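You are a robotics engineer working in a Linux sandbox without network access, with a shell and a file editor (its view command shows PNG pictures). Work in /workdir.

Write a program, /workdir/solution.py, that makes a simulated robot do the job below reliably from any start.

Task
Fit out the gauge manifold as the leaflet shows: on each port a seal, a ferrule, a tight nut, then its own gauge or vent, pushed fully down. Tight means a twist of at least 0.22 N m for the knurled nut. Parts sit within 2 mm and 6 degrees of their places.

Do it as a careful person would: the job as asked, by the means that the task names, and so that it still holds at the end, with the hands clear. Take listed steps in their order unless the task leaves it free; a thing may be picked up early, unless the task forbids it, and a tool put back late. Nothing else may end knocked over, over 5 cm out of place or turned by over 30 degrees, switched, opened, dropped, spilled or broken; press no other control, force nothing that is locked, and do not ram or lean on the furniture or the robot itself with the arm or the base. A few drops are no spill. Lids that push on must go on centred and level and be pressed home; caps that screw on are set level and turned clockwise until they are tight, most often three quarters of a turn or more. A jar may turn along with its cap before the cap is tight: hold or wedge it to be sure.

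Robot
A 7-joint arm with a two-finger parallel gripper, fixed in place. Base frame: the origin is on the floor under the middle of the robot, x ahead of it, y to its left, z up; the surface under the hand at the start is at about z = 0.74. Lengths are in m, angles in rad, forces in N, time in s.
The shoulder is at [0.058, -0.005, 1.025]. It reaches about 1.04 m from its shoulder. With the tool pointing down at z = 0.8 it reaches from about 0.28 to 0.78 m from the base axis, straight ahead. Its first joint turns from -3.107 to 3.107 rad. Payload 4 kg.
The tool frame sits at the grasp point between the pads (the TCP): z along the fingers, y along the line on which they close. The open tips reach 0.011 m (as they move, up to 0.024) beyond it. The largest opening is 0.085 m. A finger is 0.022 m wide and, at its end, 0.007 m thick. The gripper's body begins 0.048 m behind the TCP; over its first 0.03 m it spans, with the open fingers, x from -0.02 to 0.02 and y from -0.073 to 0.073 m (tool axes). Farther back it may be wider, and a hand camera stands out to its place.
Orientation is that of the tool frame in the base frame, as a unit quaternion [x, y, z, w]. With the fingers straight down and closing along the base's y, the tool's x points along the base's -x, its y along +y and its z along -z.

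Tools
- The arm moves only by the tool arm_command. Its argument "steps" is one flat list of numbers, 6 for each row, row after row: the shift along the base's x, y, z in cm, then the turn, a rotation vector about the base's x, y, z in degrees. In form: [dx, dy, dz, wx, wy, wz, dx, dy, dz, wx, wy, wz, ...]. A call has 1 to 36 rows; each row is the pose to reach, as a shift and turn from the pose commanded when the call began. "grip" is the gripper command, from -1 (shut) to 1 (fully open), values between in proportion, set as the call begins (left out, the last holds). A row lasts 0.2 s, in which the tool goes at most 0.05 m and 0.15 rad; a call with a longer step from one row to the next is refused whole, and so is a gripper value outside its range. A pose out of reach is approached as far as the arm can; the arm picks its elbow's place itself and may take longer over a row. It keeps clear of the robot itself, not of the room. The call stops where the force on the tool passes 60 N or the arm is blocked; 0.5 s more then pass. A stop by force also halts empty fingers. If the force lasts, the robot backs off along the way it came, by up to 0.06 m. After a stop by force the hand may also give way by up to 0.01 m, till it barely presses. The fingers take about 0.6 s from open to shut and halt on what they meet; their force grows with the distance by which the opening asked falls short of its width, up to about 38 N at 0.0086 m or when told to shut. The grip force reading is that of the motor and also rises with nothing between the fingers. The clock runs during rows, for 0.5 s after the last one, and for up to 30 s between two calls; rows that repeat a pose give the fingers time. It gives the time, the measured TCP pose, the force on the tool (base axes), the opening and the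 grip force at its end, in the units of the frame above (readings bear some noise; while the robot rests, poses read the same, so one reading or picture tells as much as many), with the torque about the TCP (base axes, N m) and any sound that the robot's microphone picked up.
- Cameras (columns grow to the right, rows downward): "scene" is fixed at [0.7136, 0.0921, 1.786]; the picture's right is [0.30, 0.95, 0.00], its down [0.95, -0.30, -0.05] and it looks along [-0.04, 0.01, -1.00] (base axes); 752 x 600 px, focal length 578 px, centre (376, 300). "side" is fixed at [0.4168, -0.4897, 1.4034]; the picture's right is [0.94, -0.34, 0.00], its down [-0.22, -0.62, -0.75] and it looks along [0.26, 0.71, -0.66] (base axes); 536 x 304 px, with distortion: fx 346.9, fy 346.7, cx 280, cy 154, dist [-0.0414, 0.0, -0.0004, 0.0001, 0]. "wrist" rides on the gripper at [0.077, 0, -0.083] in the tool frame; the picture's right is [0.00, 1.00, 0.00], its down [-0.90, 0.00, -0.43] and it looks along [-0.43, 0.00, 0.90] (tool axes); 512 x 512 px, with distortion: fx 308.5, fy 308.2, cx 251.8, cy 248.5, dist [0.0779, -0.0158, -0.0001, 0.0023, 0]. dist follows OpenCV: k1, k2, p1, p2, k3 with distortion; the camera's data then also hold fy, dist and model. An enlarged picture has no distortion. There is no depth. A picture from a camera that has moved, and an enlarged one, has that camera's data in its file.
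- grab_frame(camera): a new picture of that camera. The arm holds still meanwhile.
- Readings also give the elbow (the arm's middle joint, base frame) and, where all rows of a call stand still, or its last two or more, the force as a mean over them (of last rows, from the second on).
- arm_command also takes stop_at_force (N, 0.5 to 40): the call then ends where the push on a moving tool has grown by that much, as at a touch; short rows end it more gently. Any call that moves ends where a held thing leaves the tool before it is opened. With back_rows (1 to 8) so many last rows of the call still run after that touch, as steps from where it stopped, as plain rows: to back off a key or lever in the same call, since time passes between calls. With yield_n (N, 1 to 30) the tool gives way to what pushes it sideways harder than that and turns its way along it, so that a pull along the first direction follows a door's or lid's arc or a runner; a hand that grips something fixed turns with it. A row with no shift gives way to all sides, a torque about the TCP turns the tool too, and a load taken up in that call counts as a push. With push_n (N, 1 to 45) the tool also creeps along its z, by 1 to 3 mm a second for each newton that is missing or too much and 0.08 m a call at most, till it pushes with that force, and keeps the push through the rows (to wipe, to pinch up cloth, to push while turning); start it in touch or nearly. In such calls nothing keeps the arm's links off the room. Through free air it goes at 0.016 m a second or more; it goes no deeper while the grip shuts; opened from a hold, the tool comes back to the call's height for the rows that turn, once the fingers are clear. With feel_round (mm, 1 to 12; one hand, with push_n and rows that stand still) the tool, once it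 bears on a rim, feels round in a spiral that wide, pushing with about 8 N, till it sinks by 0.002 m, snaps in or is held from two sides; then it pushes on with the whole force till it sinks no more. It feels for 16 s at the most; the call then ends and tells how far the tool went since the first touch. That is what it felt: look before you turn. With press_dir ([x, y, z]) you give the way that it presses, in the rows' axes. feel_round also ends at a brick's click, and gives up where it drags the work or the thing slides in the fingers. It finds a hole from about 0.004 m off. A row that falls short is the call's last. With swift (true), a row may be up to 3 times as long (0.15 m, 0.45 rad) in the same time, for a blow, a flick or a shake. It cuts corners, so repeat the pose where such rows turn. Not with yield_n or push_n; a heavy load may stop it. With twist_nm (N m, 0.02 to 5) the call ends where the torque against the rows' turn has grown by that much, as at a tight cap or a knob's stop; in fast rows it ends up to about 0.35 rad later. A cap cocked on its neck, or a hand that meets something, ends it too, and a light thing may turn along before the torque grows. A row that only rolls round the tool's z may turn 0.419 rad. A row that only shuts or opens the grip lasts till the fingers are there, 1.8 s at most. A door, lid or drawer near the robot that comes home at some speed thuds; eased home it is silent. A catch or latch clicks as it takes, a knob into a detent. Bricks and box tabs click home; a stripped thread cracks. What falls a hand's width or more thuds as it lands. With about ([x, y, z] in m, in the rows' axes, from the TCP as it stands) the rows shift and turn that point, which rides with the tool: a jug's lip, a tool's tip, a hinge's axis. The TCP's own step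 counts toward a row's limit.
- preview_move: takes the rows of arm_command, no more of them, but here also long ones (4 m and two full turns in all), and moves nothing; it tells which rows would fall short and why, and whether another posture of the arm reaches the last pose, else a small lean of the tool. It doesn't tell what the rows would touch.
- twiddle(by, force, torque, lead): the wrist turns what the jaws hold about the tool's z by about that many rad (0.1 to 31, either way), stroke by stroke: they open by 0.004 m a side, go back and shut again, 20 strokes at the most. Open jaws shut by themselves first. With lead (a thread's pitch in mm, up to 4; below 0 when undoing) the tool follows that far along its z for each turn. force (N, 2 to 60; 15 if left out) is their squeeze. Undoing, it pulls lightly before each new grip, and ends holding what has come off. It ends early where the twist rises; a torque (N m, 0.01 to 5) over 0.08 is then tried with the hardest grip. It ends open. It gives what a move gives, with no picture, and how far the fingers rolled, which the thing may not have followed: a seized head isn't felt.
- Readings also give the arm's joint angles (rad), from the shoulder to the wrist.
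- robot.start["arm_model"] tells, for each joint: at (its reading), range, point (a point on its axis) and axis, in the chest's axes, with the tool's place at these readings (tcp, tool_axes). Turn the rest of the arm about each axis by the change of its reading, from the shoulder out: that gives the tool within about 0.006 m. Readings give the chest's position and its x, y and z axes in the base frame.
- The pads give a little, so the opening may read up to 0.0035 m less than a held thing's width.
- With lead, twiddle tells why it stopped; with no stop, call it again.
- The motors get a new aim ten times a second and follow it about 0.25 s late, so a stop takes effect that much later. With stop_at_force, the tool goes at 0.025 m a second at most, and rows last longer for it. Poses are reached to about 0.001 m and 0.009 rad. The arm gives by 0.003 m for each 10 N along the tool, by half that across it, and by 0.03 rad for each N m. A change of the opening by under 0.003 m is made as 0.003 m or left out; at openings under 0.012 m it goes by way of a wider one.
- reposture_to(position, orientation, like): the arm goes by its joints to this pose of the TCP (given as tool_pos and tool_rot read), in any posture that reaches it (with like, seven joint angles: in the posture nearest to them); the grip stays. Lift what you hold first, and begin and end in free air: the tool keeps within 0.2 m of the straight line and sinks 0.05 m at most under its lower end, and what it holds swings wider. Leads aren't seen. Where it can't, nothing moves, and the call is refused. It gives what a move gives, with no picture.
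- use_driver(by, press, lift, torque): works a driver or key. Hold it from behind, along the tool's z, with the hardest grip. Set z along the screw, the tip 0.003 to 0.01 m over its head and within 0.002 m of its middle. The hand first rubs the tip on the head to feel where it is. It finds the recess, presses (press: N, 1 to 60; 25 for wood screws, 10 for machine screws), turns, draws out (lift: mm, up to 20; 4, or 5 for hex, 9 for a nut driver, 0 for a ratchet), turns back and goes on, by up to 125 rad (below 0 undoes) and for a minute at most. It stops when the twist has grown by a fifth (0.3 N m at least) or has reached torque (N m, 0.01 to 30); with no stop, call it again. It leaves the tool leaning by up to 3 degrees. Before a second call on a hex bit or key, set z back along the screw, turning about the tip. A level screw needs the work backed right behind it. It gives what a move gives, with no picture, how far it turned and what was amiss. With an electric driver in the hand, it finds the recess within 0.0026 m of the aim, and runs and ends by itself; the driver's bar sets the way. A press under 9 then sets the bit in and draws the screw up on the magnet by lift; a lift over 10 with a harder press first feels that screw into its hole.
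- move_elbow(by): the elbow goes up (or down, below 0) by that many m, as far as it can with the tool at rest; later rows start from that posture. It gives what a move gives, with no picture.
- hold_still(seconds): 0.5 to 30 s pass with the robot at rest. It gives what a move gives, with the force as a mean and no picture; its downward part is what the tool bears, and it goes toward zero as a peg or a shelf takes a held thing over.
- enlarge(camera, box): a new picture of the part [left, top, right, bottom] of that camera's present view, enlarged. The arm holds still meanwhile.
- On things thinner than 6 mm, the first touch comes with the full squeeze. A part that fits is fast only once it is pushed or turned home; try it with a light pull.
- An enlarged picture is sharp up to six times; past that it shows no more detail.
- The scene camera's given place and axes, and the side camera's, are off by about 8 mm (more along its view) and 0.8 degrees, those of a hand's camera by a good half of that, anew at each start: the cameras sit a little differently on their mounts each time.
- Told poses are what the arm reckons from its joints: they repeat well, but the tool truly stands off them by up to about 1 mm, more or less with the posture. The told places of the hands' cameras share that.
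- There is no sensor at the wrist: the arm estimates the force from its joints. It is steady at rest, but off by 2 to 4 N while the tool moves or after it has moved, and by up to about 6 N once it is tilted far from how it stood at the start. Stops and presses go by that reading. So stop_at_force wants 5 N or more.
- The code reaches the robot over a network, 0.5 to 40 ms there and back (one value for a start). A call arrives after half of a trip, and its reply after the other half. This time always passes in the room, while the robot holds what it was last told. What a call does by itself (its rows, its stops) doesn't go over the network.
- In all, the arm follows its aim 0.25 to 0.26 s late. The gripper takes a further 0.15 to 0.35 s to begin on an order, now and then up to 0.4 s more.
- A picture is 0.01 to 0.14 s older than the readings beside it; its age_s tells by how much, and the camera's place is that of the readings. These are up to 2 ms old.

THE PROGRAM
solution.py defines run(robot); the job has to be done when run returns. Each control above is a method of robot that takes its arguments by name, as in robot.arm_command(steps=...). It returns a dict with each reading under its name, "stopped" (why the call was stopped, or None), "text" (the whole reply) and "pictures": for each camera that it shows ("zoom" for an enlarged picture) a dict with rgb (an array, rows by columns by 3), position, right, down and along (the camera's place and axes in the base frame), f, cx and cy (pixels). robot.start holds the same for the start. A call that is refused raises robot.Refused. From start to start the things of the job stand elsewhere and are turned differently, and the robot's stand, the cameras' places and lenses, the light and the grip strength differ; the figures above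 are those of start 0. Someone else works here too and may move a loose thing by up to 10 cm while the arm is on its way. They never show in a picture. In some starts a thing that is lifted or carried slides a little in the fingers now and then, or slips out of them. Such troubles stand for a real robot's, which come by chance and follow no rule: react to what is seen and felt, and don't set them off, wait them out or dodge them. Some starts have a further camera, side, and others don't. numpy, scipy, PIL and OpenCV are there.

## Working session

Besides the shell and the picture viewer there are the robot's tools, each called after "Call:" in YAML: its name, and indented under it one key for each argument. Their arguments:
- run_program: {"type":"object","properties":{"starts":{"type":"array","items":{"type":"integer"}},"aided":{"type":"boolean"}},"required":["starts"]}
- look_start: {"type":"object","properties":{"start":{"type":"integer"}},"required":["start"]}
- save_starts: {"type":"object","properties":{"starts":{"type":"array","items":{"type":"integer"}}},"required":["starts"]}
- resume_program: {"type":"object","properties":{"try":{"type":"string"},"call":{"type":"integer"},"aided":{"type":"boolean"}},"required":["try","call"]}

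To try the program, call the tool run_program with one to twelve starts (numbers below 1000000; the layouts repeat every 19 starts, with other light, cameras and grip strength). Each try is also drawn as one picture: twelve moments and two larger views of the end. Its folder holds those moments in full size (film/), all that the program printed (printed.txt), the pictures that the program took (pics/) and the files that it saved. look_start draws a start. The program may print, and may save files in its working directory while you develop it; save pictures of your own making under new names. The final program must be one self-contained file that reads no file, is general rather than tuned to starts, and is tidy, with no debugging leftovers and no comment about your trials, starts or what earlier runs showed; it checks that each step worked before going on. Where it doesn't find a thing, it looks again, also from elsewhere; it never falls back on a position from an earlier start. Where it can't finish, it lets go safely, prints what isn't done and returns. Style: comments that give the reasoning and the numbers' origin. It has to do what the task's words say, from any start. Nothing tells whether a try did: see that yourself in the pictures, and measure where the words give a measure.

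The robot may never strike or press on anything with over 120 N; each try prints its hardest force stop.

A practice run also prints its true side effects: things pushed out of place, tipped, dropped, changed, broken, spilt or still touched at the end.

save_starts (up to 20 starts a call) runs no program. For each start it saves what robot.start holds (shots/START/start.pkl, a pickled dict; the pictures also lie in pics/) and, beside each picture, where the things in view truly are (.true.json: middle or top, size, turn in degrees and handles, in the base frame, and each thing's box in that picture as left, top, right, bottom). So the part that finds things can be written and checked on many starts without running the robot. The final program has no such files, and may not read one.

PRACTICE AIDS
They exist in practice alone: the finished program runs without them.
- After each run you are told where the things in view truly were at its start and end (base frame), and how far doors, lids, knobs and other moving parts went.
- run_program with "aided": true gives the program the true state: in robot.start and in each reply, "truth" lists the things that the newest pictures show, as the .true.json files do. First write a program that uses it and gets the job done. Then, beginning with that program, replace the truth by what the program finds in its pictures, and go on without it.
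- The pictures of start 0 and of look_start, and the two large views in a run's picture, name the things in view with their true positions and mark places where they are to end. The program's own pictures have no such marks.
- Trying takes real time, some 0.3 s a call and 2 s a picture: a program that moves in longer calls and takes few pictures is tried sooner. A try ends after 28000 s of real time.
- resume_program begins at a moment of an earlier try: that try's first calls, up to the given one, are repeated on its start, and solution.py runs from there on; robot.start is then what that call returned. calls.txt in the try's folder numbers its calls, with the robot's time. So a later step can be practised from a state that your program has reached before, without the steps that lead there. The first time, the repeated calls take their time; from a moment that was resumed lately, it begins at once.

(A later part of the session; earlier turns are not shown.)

Call:
run_program:
  starts: [38,30,32,33,34,35,36,39]
  aided: true

```text
start 38: the program crashed; ended at 64 s after 35 calls; force stops 0; side effects: vm cathode is still touched; picture: runs/035_start38/film.png
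truly, at the start (base frame, m): rubber seal middle [0.741, -0.128, 0.757], turned -98.0 degrees; brass ferrule middle [0.728, 0.135, 0.745], turned 113.0 degrees; thermal gauge middle [0.585, 0.206, 0.794], turned 79.0 degrees; rubber seal middle [0.749, -0.069, 0.757], turned -98.0 degrees; brass ferrule middle [0.511, 0.061, 0.745], turned -15.0 degrees; thermocouple gauge middle [0.634, 0.291, 0.793], turned 178.0 degrees; rubber seal middle [0.682, -0.12, 0.757], turned -98.0 degrees; brass ferrule middle [0.571, 0.437, 0.745], turned 134.0 degrees; cold cathode gauge middle [0.795, 0.562, 0.795], turned -150.0 degrees; rubber seal middle [0.69, -0.061, 0.757], turned -98.0 degrees; brass ferrule middle [0.554, 0.274, 0.745], turned 85.0 degrees; vent fitting middle [0.812, 0.394, 0.786], turned 4.0 degrees; knurled nut middle [0.581, 0.083, 0.749], turned 25.0 degrees; knurled nut middle [0.777, 0.028, 0.749], turned -146.0 degrees; knurled nut middle [0.786, 0.149, 0.749], turned -101.0 degrees; knurled nut middle [0.575, -0.137, 0.749], turned -13.0 degrees
truly, at the end (base frame, m): rubber seal middle [0.741, -0.128, 0.757], turned -98.0 degrees; brass ferrule middle [0.728, 0.135, 0.745], turned 113.0 degrees; thermal gauge middle [0.585, 0.206, 0.794], turned 79.0 degrees; rubber seal middle [0.749, -0.069, 0.757], turned -98.0 degrees; brass ferrule middle [0.511, 0.061, 0.745], turned -15.0 degrees; thermocouple gauge middle [0.634, 0.291, 0.793], turned 178.0 degrees; rubber seal middle [0.682, -0.12, 0.757], turned -98.0 degrees; brass ferrule middle [0.571, 0.437, 0.745], turned 134.0 degrees; cold cathode gauge middle [0.759, 0.557, 0.932], turned -151.0 degrees; rubber seal middle [0.69, -0.061, 0.757], turned -98.0 degrees; brass ferrule middle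 [0.554, 0.274, 0.745], turned 85.0 degrees; vent fitting middle [0.812, 0.394, 0.786], turned 4.0 degrees; knurled nut middle [0.581, 0.083, 0.749], turned 25.0 degrees; knurled nut middle [0.777, 0.028, 0.749], turned -146.0 degrees; knurled nut middle [0.786, 0.149, 0.749], turned -101.0 degrees; knurled nut middle [0.575, -0.137, 0.749], turned -13.0 degrees
Traceback (most recent call last):
  File "solution.py", line 1789, in run
    _run(REC)
    ~~~~^^^^^
  File "solution.py", line 1719, in run
    f.take(COLD_CATHODE, f.seat(COLD_CATHODE, 1), [1]); log('took', arm.joints.round(2), posture(arm.pose).round(2))
    ~~~~~~^^^^^^^^^^^^^^^^^^^^^^^^^^^^^^^^^^^^^^^^^^^^
  File "solution.py", line 1356, in take
    self.withdraw()
    ~~~~~~~~~~~~~^^
  File "solution.py", line 1365, in withdraw
    self.expect_free(self.arm.follow(rows_between(self.arm.pose, above, straight, self.stride(0.015))
    ~~~~~~~~~~~~~~~~^^^^^^^^^^^^^^^^^^^^^^^^^^^^^^^^^^^^^^^^^^^^^^^^^^^^^^^^^^^^^^^^^^^^^^^^^^^^^^^^^
  File "solution.py", line 1193, in expect_free
    raise Trouble(stopped)
<run_path>.Trouble: the arm fell short

start 30: the program ran to its end; ended at 277 s after 176 calls; force stops 0; side effects: vm seal1 on the floor; vm ferrule2 on the floor; picture: runs/035_start30/film.png
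truly, at the start (base frame, m): rubber seal middle [0.642, -0.217, 0.757], turned -93.0 degrees; brass ferrule middle [0.629, 0.117, 0.745], turned -102.0 degrees; thermal gauge middle [0.659, 0.309, 0.794], turned 102.0 degrees; rubber seal middle [0.644, -0.157, 0.757], turned -93.0 degrees; brass ferrule middle [0.489, 0.114, 0.745], turned 121.0 degrees; thermocouple gauge middle [0.489, 0.478, 0.793], turned 53.0 degrees; rubber seal middle [0.582, -0.214, 0.757], turned -93.0 degrees; brass ferrule middle [0.396, 0.302, 0.745], turned 70.0 degrees; cold cathode gauge middle [0.458, 0.312, 0.795], turned -94.0 degrees; rubber seal middle [0.585, -0.154, 0.757], turned -93.0 degrees; brass ferrule middle [0.466, -0.004, 0.745], turned 132.0 degrees; vent fitting middle [0.785, 0.376, 0.786], turned 1.0 degrees; knurled nut middle [0.52, -0.074, 0.749], turned -10.0 degrees; knurled nut middle [0.564, 0.292, 0.749], turned 34.0 degrees; knurled nut middle [0.481, 0.246, 0.749], turned -174.0 degrees; knurled nut middle [0.481, -0.185, 0.749], turned -20.0 degrees
truly, at the end (base frame, m): rubber seal middle [0.642, -0.217, 0.757], turned -93.0 degrees; brass ferrule middle [0.629, 0.117, 0.745], turned -102.0 degrees; thermal gauge middle [0.659, 0.309, 0.794], turned 102.0 degrees; brass ferrule middle [0.67, 0.289, 0.753], turned 122.0 degrees; thermocouple gauge middle [0.489, 0.478, 0.793], turned 53.0 degrees; rubber seal middle [0.582, -0.214, 0.757], turned -93.0 degrees; brass ferrule middle [-0.597, 0.575, 0.014], turned 140.0 degrees; cold cathode gauge middle [0.458, 0.312, 0.795], turned -94.0 degrees; rubber seal middle [0.595, -0.147, 0.756], turned -144.0 degrees; brass ferrule middle [0.493, 0.081, 0.745], turned 142.0 degrees; vent fitting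 middle [0.785, 0.376, 0.786], turned 1.0 degrees; knurled nut middle [0.482, -0.101, 0.749], turned -35.0 degrees; knurled nut middle [0.563, 0.292, 0.749], turned 34.0 degrees; knurled nut middle [0.604, 0.296, 0.749], turned -31.0 degrees; knurled nut middle [0.427, -0.16, 0.749], turned -19.0 degrees; gauge holder middle [0.595, 0.411, 0.754], turned -90.0 degrees
calls 176 wall 269

start 32: the program ran to its end; ended at 323 s after 197 calls; force stops 0; side effects: vm ferrule2 on the floor; vm ferrule3 on the floor; picture: runs/035_start32/film.png
truly, at the start (base frame, m): rubber seal middle [0.734, -0.182, 0.757], turned -113.0 degrees; brass ferrule middle [0.585, 0.008, 0.745], turned -151.0 degrees; thermal gauge middle [0.589, 0.123, 0.794], turned 118.0 degrees; rubber seal middle [0.758, -0.127, 0.757], turned -113.0 degrees; brass ferrule middle [0.773, 0.216, 0.745], turned -120.0 degrees; thermocouple gauge middle [0.571, 0.254, 0.793], turned 16.0 degrees; rubber seal middle [0.679, -0.159, 0.757], turned -113.0 degrees; brass ferrule middle [0.526, 0.128, 0.745], turned -133.0 degrees; cold cathode gauge middle [0.776, 0.462, 0.795], turned -6.0 degrees; rubber seal middle [0.702, -0.104, 0.757], turned -113.0 degrees; brass ferrule middle [0.549, 0.479, 0.745], turned -141.0 degrees; vent fitting middle [0.576, 0.41, 0.786], turned 172.0 degrees; knurled nut middle [0.767, 0.321, 0.749], turned 138.0 degrees; knurled nut middle [0.771, 0.005, 0.749], turned -141.0 degrees; knurled nut middle [0.56, -0.064, 0.749], turned -141.0 degrees; knurled nut middle [0.75, 0.11, 0.749], turned -48.0 degrees
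truly, at the end (base frame, m): 
calls 197 wall 317

start 33: the program ran to its end; ended at 299 s after 191 calls; force stops 0; side effects: none; picture: runs/035_start33/film.png
truly, at the start (base frame, m): rubber seal middle [0.627, -0.187, 0.757], turned -93.0 degrees; brass ferrule middle [0.568, 0.089, 0.745], turned 124.0 degrees; thermal gauge middle [0.545, 0.254, 0.794], turned -43.0 degrees; rubber seal middle [0.63, -0.127, 0.757], turned -93.0 degrees; brass ferrule middle [0.519, 0.056, 0.745], turned 5.0 degrees; thermocouple gauge middle [0.558, 0.423, 0.793], turned -57.0 degrees; rubber seal middle [0.567, -0.184, 0.757], turned -93.0 degrees; brass ferrule middle [0.581, 0.349, 0.745], turned -104.0 degrees; cold cathode gauge middle [0.749, 0.149, 0.795], turned -83.0 degrees; rubber seal middle [0.57, -0.124, 0.757], turned -93.0 degrees; brass ferrule middle [0.854, 0.237, 0.745], turned -164.0 degrees; vent fitting middle [0.639, 0.261, 0.786], turned 131.0 degrees; knurled nut middle [0.493, -0.151, 0.749], turned 15.0 degrees; knurled nut middle [0.47, -0.275, 0.749], turned 122.0 degrees; knurled nut middle [0.75, -0.144, 0.749], turned 36.0 degrees; knurled nut middle [0.561, -0.261, 0.749], turned -123.0 degrees
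truly, at the end (base frame, m): 
calls 191 wall 291

start 34: the program ran to its end; ended at 286 s after 186 calls; force stops 0; side effects: none; picture: runs/035_start34/film.png
truly, at the start (base frame, m): rubber seal middle [0.727, -0.2, 0.757], turned -99.0 degrees; brass ferrule middle [0.55, -0.07, 0.745], turned -33.0 degrees; thermal gauge middle [0.64, 0.527, 0.794], turned -82.0 degrees; rubber seal middle [0.736, -0.141, 0.757], turned -99.0 degrees; brass ferrule middle [0.563, 0.079, 0.745], turned -140.0 degrees; thermocouple gauge middle [0.576, 0.234, 0.793], turned -18.0 degrees; rubber seal middle [0.668, -0.191, 0.757], turned -99.0 degrees; brass ferrule middle [0.766, 0.221, 0.745], turned 42.0 degrees; cold cathode gauge middle [0.755, 0.302, 0.795], turned -104.0 degrees; rubber seal middle [0.677, -0.132, 0.757], turned -99.0 degrees; brass ferrule middle [0.483, 0.323, 0.745], turned -24.0 degrees; vent fitting middle [0.495, 0.424, 0.786], turned 6.0 degrees; knurled nut middle [0.461, -0.043, 0.749], turned 99.0 degrees; knurled nut middle [0.633, 0.099, 0.749], turned -66.0 degrees; knurled nut middle [0.553, -0.154, 0.749], turned 163.0 degrees; knurled nut middle [0.566, 0.001, 0.749], turned -30.0 degrees
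truly, at the end (base frame, m): 
calls 186 wall 286

start 35: the program ran to its end; ended at 308 s after 195 calls; force stops 0; side effects: none; picture: runs/035_start35/film.png
truly, at the start (base frame, m): rubber seal middle [0.665, -0.076, 0.757], turned -58.0 degrees; brass ferrule middle [0.416, 0.224, 0.745], turned 170.0 degrees; thermal gauge middle [0.473, 0.514, 0.794], turned -101.0 degrees; rubber seal middle [0.633, -0.025, 0.757], turned -58.0 degrees; brass ferrule middle [0.684, 0.231, 0.745], turned 63.0 degrees; thermocouple gauge middle [0.544, 0.392, 0.793], turned 31.0 degrees; rubber seal middle [0.614, -0.108, 0.757], turned -58.0 degrees; brass ferrule middle [0.572, 0.231, 0.745], turned 33.0 degrees; cold cathode gauge middle [0.531, 0.313, 0.795], turned 143.0 degrees; rubber seal middle [0.582, -0.057, 0.757], turned -58.0 degrees; brass ferrule middle [0.464, 0.267, 0.745], turned 166.0 degrees; vent fitting middle [0.591, 0.636, 0.786], turned -7.0 degrees; knurled nut middle [0.484, 0.087, 0.749], turned 70.0 degrees; knurled nut middle [0.549, 0.149, 0.749], turned -99.0 degrees; knurled nut middle [0.468, -0.142, 0.749], turned -74.0 degrees; knurled nut middle [0.501, -0.049, 0.749], turned 3.0 degrees
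truly, at the end (base frame, m): 
calls 195 wall 308

start 36: the program crashed; ended at 40 s after 27 calls; force stops 0; side effects: none; picture: runs/035_start36/film.png
truly, at the start (base frame, m): rubber seal middle [0.617, -0.231, 0.757], turned -76.0 degrees; brass ferrule middle [0.533, 0.052, 0.745], turned -138.0 degrees; thermal gauge middle [0.483, 0.49, 0.794], turned 121.0 degrees; rubber seal middle [0.603, -0.173, 0.757], turned -76.0 degrees; brass ferrule middle [0.678, 0.031, 0.745], turned -115.0 degrees; thermocouple gauge middle [0.667, 0.264, 0.793], turned 170.0 degrees; rubber seal middle [0.559, -0.245, 0.757], turned -76.0 degrees; brass ferrule middle [0.651, 0.107, 0.745], turned -83.0 degrees; cold cathode gauge middle [0.386, 0.378, 0.795], turned 75.0 degrees; rubber seal middle [0.545, -0.187, 0.757], turned -76.0 degrees; brass ferrule middle [0.444, -0.05, 0.745], turned -47.0 degrees; vent fitting middle [0.442, 0.145, 0.786], turned -105.0 degrees; knurled nut middle [0.407, -0.122, 0.749], turned -1.0 degrees; knurled nut middle [0.675, 0.201, 0.749], turned 51.0 degrees; knurled nut middle [0.76, -0.244, 0.749], turned 58.0 degrees; knurled nut middle [0.502, -0.322, 0.749], turned 78.0 degrees
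truly, at the end (base frame, m): rubber seal middle [0.617, -0.231, 0.757], turned -76.0 degrees; brass ferrule middle [0.533, 0.052, 0.745], turned -138.0 degrees; thermal gauge middle [0.483, 0.49, 0.794], turned 121.0 degrees; rubber seal middle [0.603, -0.173, 0.757], turned -76.0 degrees; brass ferrule middle [0.678, 0.031, 0.745], turned -115.0 degrees; thermocouple gauge middle [0.667, 0.264, 0.793], turned 170.0 degrees; rubber seal middle [0.559, -0.245, 0.757], turned -76.0 degrees; brass ferrule middle [0.651, 0.107, 0.745], turned -83.0 degrees; cold cathode gauge middle [0.386, 0.378, 0.795], turned 75.0 degrees; rubber seal middle [0.545, -0.187, 0.757], turned -76.0 degrees; brass ferrule middle [0.444, -0.05, 0.745], turned -47.0 degrees; vent fitting middle [0.442, 0.145, 0.786], turned -105.0 degrees; knurled nut middle [0.407, -0.122, 0.749], turned -1.0 degrees; knurled nut middle [0.675, 0.201, 0.749], turned 51.0 degrees; knurled nut middle [0.76, -0.244, 0.749], turned 58.0 degrees; knurled nut middle [0.502, -0.322, 0.749], turned 78.0 degrees
Traceback (most recent call last):
  File "solution.py", line 1789, in run
    _run(REC)
    ~~~~^^^^^
  File "solution.py", line 1717, in run
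    if gap(bench.loose(COLD_CATHODE)[0].middle, SHOULDER) > 0.85 and robot.start['truth'] and int(robot.start['pictures']['scene']['rgb'].shape[0]) and FAR(bench):
           ~~~~~~~~~~~~~~~~~~~~~~~~~^^^
IndexError: list index out of range

start 39: the program ran to its end; ended at 291 s after 185 calls; force stops 0; side effects: vm nut0 on the floor; vm nut1 on the floor; vm nut3 on the floor; picture: runs/035_start39/film.png
truly, at the start (base frame, m): rubber seal middle [0.644, -0.123, 0.757], turned -124.0 degrees; brass ferrule middle [0.633, 0.076, 0.745], turned -145.0 degrees; thermal gauge middle [0.671, 0.284, 0.794], turned 43.0 degrees; rubber seal middle [0.678, -0.073, 0.757], turned -124.0 degrees; brass ferrule middle [0.687, 0.142, 0.745], turned -100.0 degrees; thermocouple gauge middle [0.766, 0.567, 0.793], turned 91.0 degrees; rubber seal middle [0.595, -0.089, 0.757], turned -124.0 degrees; brass ferrule middle [0.452, 0.607, 0.745], turned 88.0 degrees; cold cathode gauge middle [0.625, 0.462, 0.795], turned -105.0 degrees; rubber seal middle [0.629, -0.039, 0.757], turned -124.0 degrees; brass ferrule middle [0.418, 0.119, 0.745], turned -125.0 degrees; vent fitting middle [0.402, 0.415, 0.786], turned 146.0 degrees; knurled nut middle [0.474, 0.449, 0.749], turned -63.0 degrees; knurled nut middle [0.496, 0.269, 0.749], turned -69.0 degrees; knurled nut middle [0.459, -0.074, 0.749], turned -170.0 degrees; knurled nut middle [0.423, 0.013, 0.749], turned 77.0 degrees
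truly, at the end (base frame, m): 
calls 185 wall 289
```

```bash
cd /workdir; ls dev dev/src runs | head -150; wc -l dev/src/*
```

```text
dev:
b.sh
ba0.py
base0.py
base1.py
build.sh
cal.pkl
calls.py
cat.py
drops.py
ds.py
e1.py
e2.py
e3.py
e4.py
ed.py
fixed.pkl
hand.py
holds.py
lg.sh
lib.py
mont.py
prof.py
q.py
r.sh
src
src_026
src_029
src_034
sum.py
t1.py
t10.py
t11.py
t12.py
t13.py
t2.py
t3.py
t4.py
t5.py
t6.py
t7.py
t8.py
t9.py
vis0.py

dev/src:
a_head.py
b_vision.py
c_world.py
d_arm.py
e_plan.py
f_job.py
rec.py
x1.py
x10.py
x2.py
x3.py
x4.py
x5.py
x6.py
x7.py
x8.py
x9.py

runs:
002_start0
003_start0
004_start0
005_start0
006_start0
007_start0
008_start0
009_start0
010_start0
011_start0
012_start0
013_start0
016_start1
016_start2
016_start3
016_start9
017_start0
017_start7
018_start0
018_start3
019_start0
020_start0
021_start0
022_start0
023_start0
024_start0
025_start0
026_start0
026_start7
027_start0
028_start7
029_start1
029_start10
029_start12
029_start18
029_start2
029_start3
029_start5
029_start6
030_start18
031_start19
031_start20
031_start21
031_start22
031_start23
031_start24
031_start25
031_start26
031_start27
031_start28
032_start20
033_start18
034_start29
034_start30
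034_start31
034_start32
034_start33
034_start34
034_start35
034_start36
034_start37
034_start38
034_start39
034_start40
035_start30
035_start32
035_start33
035_start34
035_start35
035_start36
035_start38
035_start39
   220 dev/src/a_head.py
   379 dev/src/b_vision.py
   182 dev/src/c_world.py
   202 dev/src/d_arm.py
   146 dev/src/e_plan.py
   584 dev/src/f_job.py
    64 dev/src/rec.py
    16 dev/src/x1.py
    35 dev/src/x10.py
     2 dev/src/x2.py
    26 dev/src/x3.py
    10 dev/src/x4.py
    31 dev/src/x5.py
    12 dev/src/x6.py
    16 dev/src/x7.py
    17 dev/src/x8.py
     8 dev/src/x9.py
  1950 total
```

```bash
cd /workdir; cat dev/src/a_head.py dev/src/b_vision.py
```

```text
"""Fits out the gauge manifold: a seal, a ferrule, a tight nut and a gauge on each of four ports.

The steps follow the leaflet: all seals, all ferrules, all nuts, then the gauges. The hand camera
is first calibrated on the ports, which are bolted down. From then on each wide picture updates a
list of the loose things, and each grasp is chosen against that list for reach and clearance. A
part is measured on the table, again in the fingers, and last in its place.

Lengths are in m and angles in rad; the tables of shapes are in mm.
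"""
import itertools
from contextlib import suppress
from dataclasses import dataclass
from functools import cached_property

import cv2
import numpy as np
from scipy.optimize import least_squares
from scipy.spatial.transform import Rotation

MM = 0.001
DEG = np.pi / 180
EAST, NORTH, UP = np.eye(3)


class Trouble(Exception):
    """A step did not work; the caller looks again and tries anew."""


class NoRoom(Trouble):
    """No grasp fits; something has to be set aside first."""


class Lost(Trouble):
    """A part is nowhere to be seen."""


# ---------------------------------------------------------------------------------- geometry

def unit(v):
    return v / np.linalg.norm(v, axis=-1, keepdims=True)


def wrap(angle):
    return (angle + np.pi) % (2 * np.pi) - np.pi


def heading(v):
    return np.arctan2(v[..., 1], v[..., 0])


def gap(a, b):
    """Distance as seen from above."""
    return np.linalg.norm((a - b)[..., :2], axis=-1)


def turn(rotvec):
    return Rotation.from_rotvec(rotvec).as_matrix()


def lattice(*axes):
    """All combinations of the given values, one to a row."""
    return np.stack(np.meshgrid(*axes, indexing="ij"), -1).reshape(-1, len(axes)).astype(float)


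def circle(radius, z=0.0, n=48):
    a = np.arange(n) * 2 * np.pi / n
    return np.stack([radius * np.cos(a), radius * np.sin(a), np.full(n, z)], 1)


@dataclass(eq=False)
class Pose:
    """A frame: its origin, and its axes as the columns of R."""
    p: np.ndarray
    R: np.ndarray

    @staticmethod
    def level(p, yaw=0.0):
        return Pose(np.array(p, float), turn(UP * yaw))

    @property
    def axis(self):
        return self.R[:, 2]

    @property
    def yaw(self):
        return heading(self.R[:, 0])

    def __call__(self, local):
        return np.asarray(local) @ self.R.T + self.p

    def __mul__(self, inner):
        return Pose(self(inner.p), self.R @ inner.R)

    def local(self, points):
        return (np.asarray(points) - self.p) @ self.R

    def inverse(self):
        return Pose(self.local(np.zeros(3)), self.R.T)

    def shifted(self, by):
        return Pose(self.p + by, self.R)

    def turned(self, rotvec, pivot):
        R = turn(rotvec)
        return Pose(R @ (self.p - pivot) + pivot, R @ self.R)


# ------------------------------------------------------------------------------------ shapes
# All sizes were measured in enlarged pictures of the calibrated hand camera.

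MAT, WHITE, DARK, YELLOW, RED, BLUE, GREEN, OTHER, STEEL, BRASS = range(10)
SHINE = {STEEL: WHITE, BRASS: YELLOW}   # bare metal has a colour only where it mirrors the ceiling


class Shape:
    """A turned part. Its outline runs up the outside and, for a ring, down the inside, as
    (radius, height over the foot) and, for a gauge, the finish of the stretch that follows."""

    def __init__(self, name, outline, creases, grip_at=0.0):
        self.name = name
        self.outline = np.array([row[:2] for row in outline]) * MM
        self.finishes = [row[-1] for row in outline]
        self.creases = np.array(creases) * MM   # the circles that show as edges
        self.radius, self.height = self.outline.max(0)
        self.grip_at = grip_at * MM             # the height at which the pads bear
        # The section on a 0.25 mm raster, shrunk so that no surface hides itself.
        section = np.zeros((480, 128), np.uint8)
        cv2.fillPoly(section, [np.round(self.outline / (0.25 * MM) + [0, 8]).astype(np.int32)], 1)
        self.section = cv2.erode(section, np.ones((3, 3), np.uint8))

    def hides(self, points, eye):
        """Which points, given in the part's frame, it hides from an eye in that frame."""
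        walk = points[:, None] + unit(eye - points)[:, None] * np.geomspace(MM, 0.11, 40)[:, None]
        r = np.clip(np.hypot(walk[..., 0], walk[..., 1]) / (0.25 * MM) + 0.5, 0, 127).astype(int)
        z = np.clip(walk[..., 2] / (0.25 * MM) + 8.5, 0, 479).astype(int)
        return self.section[z, r].any(1)

    def stretches(self):
        return zip(self.outline, self.outline[1:], self.finishes)

    def edges(self, eye):
        """Points on the visible creases and long flanks, and the way the edge runs at each."""
        points = [circle(r, z, 72) for r, z in self.creases]
        ways = [np.cross(UP, ring) for ring in points]
        for (r0, z0), (r1, z1), _ in self.stretches():
            if r0 == r1 and z1 - z0 > 10 * MM and np.hypot(*eye[:2]) > 1.3 * r0:
                spread = np.arccos(r0 / np.hypot(*eye[:2]))
                for a in heading(eye) + np.array([-spread, spread]):
                    points.append(lattice([r0 * np.cos(a)], [r0 * np.sin(a)], np.arange(z0, z1, MM)))
                    ways.append(np.tile(UP, (len(points[-1]), 1)))
        points, ways = np.vstack(points), unit(np.vstack(ways))
        seen = ~self.hides(points, eye)
        return points[seen], ways[seen]


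class Torus(Shape):
    """A ring of round cord: its edges are its outline, which depends on the eye."""

    def edges(self, eye):
        cord = self.height / 2
        core = circle(self.radius - cord, cord, 72)
        ways = unit(np.cross(UP, core))
        out = cord * unit(np.cross(ways, eye - core))
        return np.vstack([core + out, core - out]), np.vstack([ways, ways])


SEAL = Torus("seal", [(10, 2), (10.6, 0), (13.4, 0), (14, 2), (13.4, 4), (10.6, 4)], creases=[], grip_at=2)
FERRULE = Shape("ferrule", [(14, 0), (14, 9), (13, 10), (10.7, 10), (9.8, 9), (9.8, 0)],
                creases=[(14, 9), (13, 10), (10.7, 10), (9.8, 9)], grip_at=7)
NUT = Shape("nut", [(20.5, 0), (20.5, 17), (19.7, 18), (11.3, 18), (10, 17), (10, 14), (17, 14), (17, 0)],
            creases=[(20.5, 17), (19.7, 18), (11.3, 18), (10, 17)], grip_at=9)
PORT = Shape("port", [(15, 0), (15, 9), (16.8, 11), (16.8, 19.3), (16.2, 20), (15, 20), (14.2, 19.3),
                      (14.2, 12.8), (10.6, 12.8), (9.9, 12), (9.9, 0)],
             creases=[(16.8, 19.3), (16.2, 20), (15, 20), (14.2, 19.3), (10.6, 12.8)])

STEM = [(0, 0, OTHER), (9.5, 0, STEEL), (9.5, 42, OTHER)]
VENT = Shape("vent fitting",
             STEM + [(13, 42, BRASS), (13, 70, BRASS), (4.5, 70, OTHER), (4.5, 76, YELLOW),
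                     (17.2, 76, YELLOW), (17.2, 90, YELLOW), (15, 92, YELLOW), (0, 92, YELLOW)],
             creases=[(9.5, 0), (13, 42), (13, 70), (17.2, 76), (17, 90), (15, 92)], grip_at=83)
COLD_CATHODE = Shape("cold cathode gauge",
                     STEM + [(17, 42, STEEL), (17, 50, BLUE), (25, 50, BLUE), (25, 94, BLUE),
                             (23, 96, BLUE), (7, 96, STEEL), (7, 110, STEEL), (0, 110, STEEL)],
                     creases=[(9.5, 0), (25, 50), (25, 94), (23, 96), (7, 110)], grip_at=78)
THERMOCOUPLE = Shape("thermocouple gauge",
                     STEM + [(15.8, 42, GREEN), (15.8, 84, GREEN), (14.8, 84, DARK), (14.8, 93, DARK),
                             (14, 94, DARK), (3.8, 94, DARK), (3.8, 105, DARK), (0, 105, DARK)],
                     creases=[(9.5, 0), (15.8, 42), (15.8, 84), (14.8, 93), (14, 94), (3.8, 105)], grip_at=70)
THERMAL = Shape("thermal gauge",
                STEM + [(13, 42, STEEL), (13, 50, RED), (20, 50, RED), (20, 97, RED), (17, 100, RED),
                        (6, 100, DARK), (6, 108, DARK), (0, 108, DARK)],
                creases=[(9.5, 0), (20, 50), (20, 97), (17, 100), (6, 108)], grip_at=80)

RINGS = (SEAL, FERRULE, NUT)
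# In the leaflet's order from the yellow end cap: VENT, HIGH VAC, FORELINE, ROUGH.
GAUGES = (VENT, COLD_CATHODE, THERMOCOUPLE, THERMAL)
PAINT = {VENT: YELLOW, COLD_CATHODE: BLUE, THERMOCOUPLE: GREEN, THERMAL: RED}

# The manifold's frame lies on the table under the middle of its bar, x away from the end cap.
PORT_FEET = np.array([[x, 0, 56] for x in (-120, -40, 40, 120)]) * MM
END_CAP = np.array([-176, 0, 50]) * MM
RIDGE_TOP = 15 * MM            # the seals lie on two ridges that run along their board's x
LEAFLET_SLOPE = np.array([0, np.sin(30 * DEG), np.cos(30 * DEG)])   # from its lower edge, x, up


@dataclass(eq=False)
class Thing:
    """A loose part; the origin of its pose is the middle of its foot."""
    shape: Shape
    pose: Pose
    score: float = 0.0   # how well it matched when it was last seen

    @property
    def middle(self):
        return self.pose(UP * self.shape.height / 2)

    @property
    def upright(self):
        return self.pose.axis[2] > 0.7


# ------------------------------------------------------------------------------------ vision

MAT_RGB = np.array([68, 130, 142])   # the teal mat in plain light; it serves as the grey card
CLEAR = 1.0                          # edge scores: 1.3 to 6 on a part, up to 0.6 beside it


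class View:
    """A picture and its camera. `mount` corrects the camera's told place: a shift and a turn in
    its own axes. `gain` carries a colour balance over to a picture that shows little mat."""

    def __init__(self, picture, mount=np.zeros(6), gain=None):
        self.f = picture["f"]
        self.centre = np.array([picture["cx"], picture["cy"]]) - 0.5
        self.rgb = np.ascontiguousarray(picture["rgb"])
        u, _, vt = np.linalg.svd(np.array([picture["right"], picture["down"], picture["along"]]).T)
        self.told = Pose(np.array(picture["position"]), u @ vt)
        self.camera = self.told * Pose(mount[:3], turn(mount[3:]))
        self.unseen = np.zeros(self.rgb.shape[:2], np.uint8)
        self.gain = self.balance() if gain is None else gain
        self.shares = {}

    def pixels(self, points):
        q = self.camera.local(points)
        return self.centre + self.f * q[..., :2] / np.maximum(q[..., 2:], MM)

    def on_plane(self, pixel, z):
        ray = self.camera.R @ np.append((np.asarray(pixel) - self.centre) / self.f, 1)
        return self.camera.p + ray * (z - self.camera.p[2]) / min(ray[2], -1e-6)

    def sample(self, image, points, beyond=0):
        at = self.pixels(points).astype(np.float32)
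        rows = at.reshape(-1, at.shape[-2], 2)
        values = cv2.remap(image, rows, None, cv2.INTER_LINEAR, borderValue=beyond)
        return values.reshape(at.shape[:-1] + image.shape[2:])

    def cover(self, corners):
        """Marks what lies behind the convex body with these corners as unseen."""
        at = np.clip(self.pixels(corners), -2e4, 2e4).astype(np.int32)
        cv2.fillConvexPoly(self.unseen, cv2.convexHull(at), 1)
        self.shares.clear()

    def sees(self, points):
        return self.sample(self.unseen, np.atleast_2d(points), beyond=1) == 0

    def balance(self):
        h, s, v = cv2.split(cv2.cvtColor(self.rgb.astype(np.float32), cv2.COLOR_RGB2HSV))
        mat = (h > 165) & (h < 205) & (s > 0.3) & (v > 60)
        return MAT_RGB / np.median(self.rgb[mat], 0) if mat.mean() > 0.02 else np.ones(3)

    @cached_property
    def even(self):
        return cv2.GaussianBlur((self.rgb * self.gain).astype(np.float32), (0, 0), 0.6)

    @cached_property
    def colours(self):
        """The colour class of each pixel, by hue (degrees), saturation and brightness."""
        h, s, v = cv2.split(cv2.cvtColor(self.even, cv2.COLOR_RGB2HSV))
        tinted = (s > 0.3) & (s * v > 20)
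        return np.select([tinted & ((h < 14) | (h > 340)), tinted & (h > 22) & (h < 68),
                          tinted & (h > 95) & (h < 168), tinted & (h >= 168) & (h < 207),
                          tinted & (h >= 207) & (h < 245), tinted, v > 118],
                         [RED, YELLOW, GREEN, MAT, BLUE, OTHER, WHITE], DARK).astype(np.uint8)

    def share(self, colour, points):
        """How far the picture has this colour at each point, from 0 to 1."""
        if colour not in self.shares:
            mask = (self.colours == colour) & (self.unseen == 0)
            self.shares[colour] = cv2.GaussianBlur(mask.astype(np.float32), (0, 0), 1.0)
        return self.sample(self.shares[colour], points)

    def blobs(self, colour, z, least):
        """Middles, on the plane at z, of patches of this colour of at least that area (m^2)."""
        mask = ((self.colours == colour) & (self.unseen == 0)).astype(np.uint8)
        _, _, stats, middles = cv2.connectedComponentsWithStats(mask)
        found = []
        for area, middle in zip(stats[1:, cv2.CC_STAT_AREA], middles[1:]):
            at = self.on_plane(middle, z)
            if area > 8 and least < area * (self.camera.local(at)[2] / self.f) ** 2 < 0.005:
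                found.append(at)
        return found

    @cached_property
    def slopes(self):
        """Squared slopes (xx, xy, yy) summed over the colours, so that any contrast is an edge."""
        smooth = cv2.GaussianBlur(self.rgb.astype(np.float32), (0, 0), 1.2)
        gy, gx = np.gradient(smooth, axis=(0, 1))
        return np.stack([(gx * gx).sum(2), (gx * gy).sum(2), (gy * gy).sum(2)], 2)


def best_fit(score, points, pose, pivot, ways, finest=1 / 8):
    """Moves `points` of a body at `pose` to where `score` is highest; gives that pose and score.

    `ways` lists (shift, turn about pivot, count): a step and how many of them are tried either
    way. The best of that grid is then polished with ever smaller steps."""
    steps = np.array([np.append(shift, rotvec) for shift, rotvec, _ in ways])
    arms = (pose(points) - pivot).astype(np.float32)

    def best_of(trials):
        scores = []
        for chunk in np.array_split(trials @ steps, 1 + len(trials) * len(points) // 300000):
            turned = arms @ turn(chunk[:, 3:]).transpose(0, 2, 1)
            scores.append(score(turned + pivot + chunk[:, None, :3]))
        scores = np.concatenate(scores)
        return trials[scores.argmax()], scores.max()

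    x, value = best_of(lattice(*[range(-count, count + 1) for _, _, count in ways]))
    around, size = lattice(*[(0, -1, 1)] * len(ways)), 0.5
    for _ in range(40):
        better, value = best_of(x + size * around)
        size /= 2 if np.array_equal(better, x) else 1
        x = better
        if size < finest:
            break
    return pose.turned((x @ steps)[3:], pivot).shifted((x @ steps)[:3]), value


def slide(direction, step, count):
    return direction * step, np.zeros(3), count


def swing(axis, step, count):
    return np.zeros(3), axis * step, count


def fit_colours(views, pattern, pose, pivot, ways):
    """Fits a pattern, a list of (points, colour, weight); the score is a mean over the views."""
    ends = np.cumsum([len(points) for points, _, _ in pattern])

    def score(trials):
        groups = np.split(trials, ends[:-1], axis=1)
        return sum(weight * view.share(colour, group).mean(1) for view in views
                   for group, (_, colour, weight) in zip(groups, pattern)) / len(views)

    return best_fit(score, np.vstack([points for points, _, _ in pattern]), pose, pivot, ways)


def fit_edges(view, edges, pose, pivot, ways):
    """Fits edges, given as points and directions. An edge scores by the root of the slope across
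    it less that along it: strong contrasts don't dominate, and texture counts for nothing."""
    points, directions = edges
    seen = view.sees(pose(points))
    if seen.sum() < 30:
        return pose, 0.0
    points, directions = points[seen], directions[seen]
    tx, ty = unit(view.pixels(pose(points + directions * MM)) - view.pixels(pose(points))).T
    across = np.stack([ty * ty, -2 * tx * ty, tx * tx], 1).astype(np.float32)
    along = np.stack([tx * tx, 2 * tx * ty, ty * ty], 1).astype(np.float32)

    def score(trials):
        slopes = view.sample(view.slopes, trials)
        root = [np.sqrt(np.sqrt(np.abs(np.einsum("knc,nc->kn", slopes, w)))) for w in (across, along)]
        return (root[0] - root[1]).mean(1)

    return best_fit(score, points, pose, pivot, ways, finest=1 / 32)


def fit_shape(view, shape, pose, ways, stretch=1.0):
    """Fits a part's edges; which of them show is settled anew once it is nearly found."""
    for these in (ways, [(shift, rotvec, 1) for shift, rotvec, _ in ways]):
        points, directions = shape.edges(pose.local(view.camera.p) / stretch)
        pose, score = fit_edges(view, (points * stretch, directions * stretch), pose, pose(points.mean(0)), these)
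    return pose, score


def sight_lines(view, point):
    """Two directions across the line of sight to a point, and the one along it."""
    ray = unit(point - view.camera.p)
    up = unit(np.cross(view.camera.R[:, 0], ray))
    return np.cross(ray, up), up, ray


def sideways(step, count):
    return [slide(EAST, step, count), slide(NORTH, step, count)]


def frame_points(half_x, half_y, z, step=8):
    """Points round a rectangle; the arguments are in mm."""
    xs, ys = (np.linspace(-h, h, 2 + int(2 * h / step)) for h in (half_x, half_y))
    return np.vstack([lattice(xs, [-half_y, half_y], [z]), lattice([-half_x, half_x], ys, [z])]) * MM


def on_leaflet(points):
    return points[:, :1] * EAST + points[:, 1:2] * LEAFLET_SLOPE + 0.15 * LEAFLET_SLOPE


# Each pattern has its colour just inside the body's rim, and lacks it just outside.
MANIFOLD_LOOK = [(frame_points(151, 19, 56), WHITE, 1), (frame_points(159, 27, 56), WHITE, -1),
                 (lattice([-179, -173], [-10, 0, 10], [52]) * MM, YELLOW, 0.3),
                 (lattice([-110, -88, 88, 110], [-58, -45, 45, 58], [6]) * MM, DARK, 0.3)]
RACK_LOOK = [(frame_points(61, 61, 30, 12), DARK, 0.5), (frame_points(25, 25, 30, 12), DARK, 0.5),
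             (frame_points(69, 69, 30, 12), DARK, -0.6), (frame_points(85, 85, 0, 16), MAT, 0.3)]
BOARD_LOOK = [(frame_points(51, 51, 3, 12), WHITE, 0.6), (frame_points(10, 10, 3), WHITE, 0.4),
              (frame_points(59, 59, 3, 12), WHITE, -0.6), (frame_points(66, 66, 0, 16), MAT, 0.3)]
LEAFLET_LOOK = [(on_leaflet(frame_points(208, 146, 0, 16)), WHITE, 0.5),
                (on_leaflet(frame_points(218, 156, 0, 16)), WHITE, -0.3),
                (on_leaflet(lattice([-260, -240, -225, -216, 216, 225, 240, 260],
                                    [-140, -110, -80, -50], [0]) * MM), WHITE, -0.3),
                (on_leaflet(lattice(np.linspace(-200, 200, 21), [-144, -130], [0]) * MM), WHITE, 0.5),
                (lattice(np.linspace(-200, 200, 21), [-5, -15], [0]) * MM, MAT, 0.4)]


def on_table(step, count, turn_step, turn_count):
    return sideways(step, count) + [swing(UP, turn_step, turn_count)]


def find_manifold(view, table):
    """Tries the bar at every heading from each yellow patch that could be its end cap."""
    fits = [fit_colours([view], MANIFOLD_LOOK, Pose.level(cap - END_CAP), cap,
                        on_table(5 * MM, 1, 3 * DEG, 60))
            for cap in view.blobs(YELLOW, table + END_CAP[2], 100e-6) if 0.25 < gap(cap, 0) < 1.1]
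    pose, score = max(fits, key=lambda fit: fit[1], default=(None, 0))
    return pose if score > 0.85 else None


def find_square(views, look, near):
    """The rack or the seals' board, within 0.2 m of `near`."""
    pose, score = fit_colours(views, look, near, near.p, on_table(12 * MM, 17, 15 * DEG, 3))
    return fit_colours(views, look, pose, pose.p, on_table(3 * MM, 2, 3 * DEG, 3))


def fit_ridges(view, board):
    """The board is square; only the edges of its ridges tell which way round it lies."""
    points = lattice(np.linspace(-44, 44, 45), [-35.5, -24.5, 24.5, 35.5], [RIDGE_TOP / MM]) * MM
    fits = [fit_edges(view, (points, np.tile(EAST, (len(points), 1))), board.turned(UP * quarter, board.p),
                      board.p, on_table(MM, 4, 1.5 * DEG, 3)) for quarter in (0, np.pi / 2)]
    log('ridges', [(round(p.yaw / DEG), round(float(s), 2)) for p, s in fits]) #DEV
    return max(fits, key=lambda fit: fit[1])[0]


def follow_square(view, look, pose):
    """Where the rack or the board is now. It is sought anew only if its old place is in view and bare."""
    if view.share(MAT, pose(frame_points(45, 45, 0))).mean() < 0.1:
        nearby, score = fit_colours([view], look, pose, pose.p, on_table(3 * MM, 2, 3 * DEG, 1))
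        return nearby if score > 1 and gap(nearby.p, pose.p) > 3 * MM else pose
    moved, score = find_square([view], look, pose)
    return moved if score > 0.8 else pose


def find_leaflet(views, near):
    return fit_colours(views, LEAFLET_LOOK, near, near.p, on_table(14 * MM, 12, 4 * DEG, 9))


def ring_contrast(view, shape):
    """An image in which this kind of ring is brighter than its hole and than its surroundings,
    and the difference that counts as full."""
    r, g, b = cv2.split(view.even)
    if shape is FERRULE:
        return np.maximum((r + g) / 2 - b, -10), 40   # else black on teal would pass for brass
    if shape is NUT:
        return np.minimum(r, b), 45
    return -(g + b) / 2, 35


def find_rings(view, shape, foot_z, around, reach, least):
    """Level rings within `reach` of `around`, as (score, foot), the best first. The score is the
    share of 16 spokes along which the ring stands out, so a partly hidden one still counts."""
    step = 1.25 * MM
    count = int(reach / step) + 24
    ticks = np.arange(-count, count + 1) * step
    plane = lattice(around[0] + ticks, around[1] + ticks, [foot_z + shape.height])
    plane = plane.reshape(len(ticks), len(ticks), 3)
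    image, full = ring_contrast(view, shape)
    flat = view.sample(np.where(view.unseen > 0, np.float32("nan"), image), plane, beyond=np.nan)
    inner, outer = shape.outline[:, 0].min(), shape.radius

    def at(offset):
        i, j = 24 + np.round(offset[:2] / step).astype(int)
        return flat[i:i + len(ticks) - 48, j:j + len(ticks) - 48]

    score = 0
    for spoke in circle(1, n=16):
        beside = np.maximum(at(spoke * (inner - 3.5 * MM)), at(spoke * (outer + 3.5 * MM)))
        score = score + np.nan_to_num(np.clip((at(spoke * (inner + outer) / 2) - beside) / full, -0.5, 1.5))
    score = cv2.GaussianBlur(score / 16, (0, 0), 0.7)
    found = []
    while score.max() > least and len(found) < 8:
        i, j = np.unravel_index(score.argmax(), score.shape)
        found.append((score[i, j], plane[i + 24, j + 24] - UP * shape.height))
        cv2.circle(score, (int(j), int(i)), int(1.6 * outer / step), 0, -1)
    return found


def gauge_look(shape, pose, camera):
    """The colour pattern of a gauge: its faces, and a rim round them that lacks its colours. Small
    faces weigh by the root of their size, as it is they that tell standing from lying."""
    eye, up = pose.local(camera), pose.R[2]
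    faces, rim = {}, []
    for (r0, z0), (r1, z1), finish in shape.stretches():
        length = np.hypot(r1 - r0, z1 - z0)
        count = max(1, round(length / (4 * MM)))
        for share in (np.arange(count) + 0.5) / count if finish != OTHER else ():
            r = r0 + share * (r1 - r0)
            ring = circle(r, z0 + share * (z1 - z0), max(5, int(1.5 * r / MM)))
            normal = (unit(ring * [1, 1, 0]) * (z1 - z0) - UP * (r1 - r0)) / length
            sight = unit(eye - ring)
            facing = np.sum(normal * sight, 1)
            shows = (facing > 0.35) & ~shape.hides(ring, eye)
            if finish in SHINE:
                shows &= (2 * facing[:, None] * normal - sight) @ up > 0.4
            else:
                rim += [ring + 3.5 * MM * normal, ring + 7 * MM * normal]
            faces.setdefault(SHINE.get(finish, finish), []).extend(ring[shows])
    faces = {colour: np.array(points) for colour, points in faces.items() if len(points) > 2}
    rim = np.vstack(rim)
    rim = rim[~shape.hides(rim, eye) & ~shape.hides(rim, 2 * rim - eye)]
    rim = rim[::1 + len(rim) // 120]
    total = sum(np.sqrt(len(points)) for points in faces.values())
    return ([(points[::1 + len(points) // 90], colour, np.sqrt(len(points)) / total) for colour, points in faces.items()]
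            + [(rim, colour, -1.0) for colour in {PAINT[shape], max(faces, key=lambda c: len(faces[c]))}])


def resting(shape, middle, table, lying_towards=None):
    """The pose of a gauge whose head is over `middle`: on its stem, or with its head that way."""
    if lying_towards is None:
        return Pose.level([middle[0], middle[1], table])
    # The vent's knob is too short to lie on, so it rests on knob and stem, head 6 degrees up.
    pitch = 84 * DEG if shape is VENT else 90 * DEG
    R = turn(UP * lying_towards) @ turn(NORTH * pitch)
    return Pose(np.append(middle[:2], table + shape.radius) - R[:, 2] * shape.grip_at, R)


def fit_gauge(view, shape, pose, step, count):
    ways = sideways(step, count) if pose.axis[2] > 0.7 else on_table(step, count, 8 * DEG, 1)
    return fit_colours([view], gauge_look(shape, pose, view.camera.p), pose, pose(UP * shape.grip_at), ways)


def find_gauge(view, shape, table, allowed):
    """Tries the gauge standing and lying at each patch of its colour; gives (pose, score). Of a
    gauge that is partly hidden or seen at a flat angle, one can't tell whether it stands or lies."""
    def heads(colour, height, least):
        return [head for head in view.blobs(colour, table + height, least) if allowed(head)
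                and unit(view.camera.p - head)[2] > 0.55 and view.sees(head + circle(shape.radius + 8 * MM)).all()]

    fits = [fit_gauge(view, shape, resting(shape, head, table), 4 * MM, 5)
            for colour in [PAINT[shape], DARK][:1 + (shape is THERMOCOUPLE)] for head in heads(colour, shape.grip_at, 150e-6)]
    fits += [fit_gauge(view, shape, resting(shape, head, table, towards), 5 * MM, 3)
             for head in heads(PAINT[shape], shape.radius, 300e-6) for towards in np.arange(12) * 30 * DEG]
    pose, score = max(fits, key=lambda fit: fit[1], default=(None, 0))
    if score < 0.3 or view.sees(part_corners(shape, pose)).mean() < 0.85:
        return None, 0
    return fit_gauge(view, shape, pose, 2 * MM, 1)


def dark_ring(view, near, light):
    """A seal that is cocked or on edge, seen from above: its pose as if it stood on edge, from the
    middle and the long way of its black."""
    ticks = np.arange(-24, 24.1, 0.5)
    plane = near + lattice(ticks, ticks, [0]) * MM
    black = (view.sample(view.even[..., 1], plane) < 0.3 * light) & view.sees(plane) & (gap(plane, near) < 24 * MM)
    if black.sum() < 100:
        return None
    spreads, ways = np.linalg.eigh(np.cov(plane[black, :2].T))
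    R = turn(UP * heading(ways[:, 0])) @ turn(NORTH * 90 * DEG)
    log('dark ring', plane[black].mean(0), heading(ways[:, 0]) / DEG, np.sqrt(spreads[0] / spreads[1]), black.sum() / 4) #DEV
    return Pose(plane[black].mean(0) - R[:, 2] * SEAL.grip_at, R)


def find_on_port(view, shape, home):
    """The pose of such a part on the port, at or near `home`, or None. The rims of a port pass for
    a part's edges, so its colour has to show first; a nut is known by hiding the brass."""
    if shape in GAUGES:   # one that has caught on the seal stands 14 mm high
        pose, score = fit_gauge(view, shape, home.shifted(UP * 7 * MM), 2 * MM, 3)
        log('colour', score) #DEV
        return fit_shape(view, shape, pose, sideways(0.8 * MM, 4) + [slide(UP, 2 * MM, 4)])[0] if score > 0.5 else None
    if shape is NUT:
        pose, score = fit_shape(view, shape, home, sideways(0.6 * MM, 14))
        brass = view.share(YELLOW, pose(circle(12.5 * MM, NUT.height))).mean()
        return pose if score > CLEAR and brass < 0.2 else None
    if shape is SEAL:   # black against the steel rim: all round the ledge and not in the bore, if it lies flat
        green, middle = view.even[..., 1], home(UP * SEAL.grip_at)
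        rim = np.median(view.sample(green, middle + circle(15.6 * MM, 5 * MM)))
        ledge, bore = (view.sample(green, middle + circle(r * MM)) < 0.45 * rim for r in (12, 7.5))
        log('seal', ledge.mean(), bore.mean()) #DEV
        if ledge.mean() > 0.95 and bore.mean() < 0.05:
            return home
        return dark_ring(view, middle + UP * 6 * MM, rim) if ledge.mean() + bore.mean() > 0.1 else None
    rings = find_rings(view, shape, home.p[2], home.p, 0.016, 0.6)
    return fit_shape(view, shape, Pose.level(rings[0][1]), sideways(0.4 * MM, 4))[0] if rings else None
```

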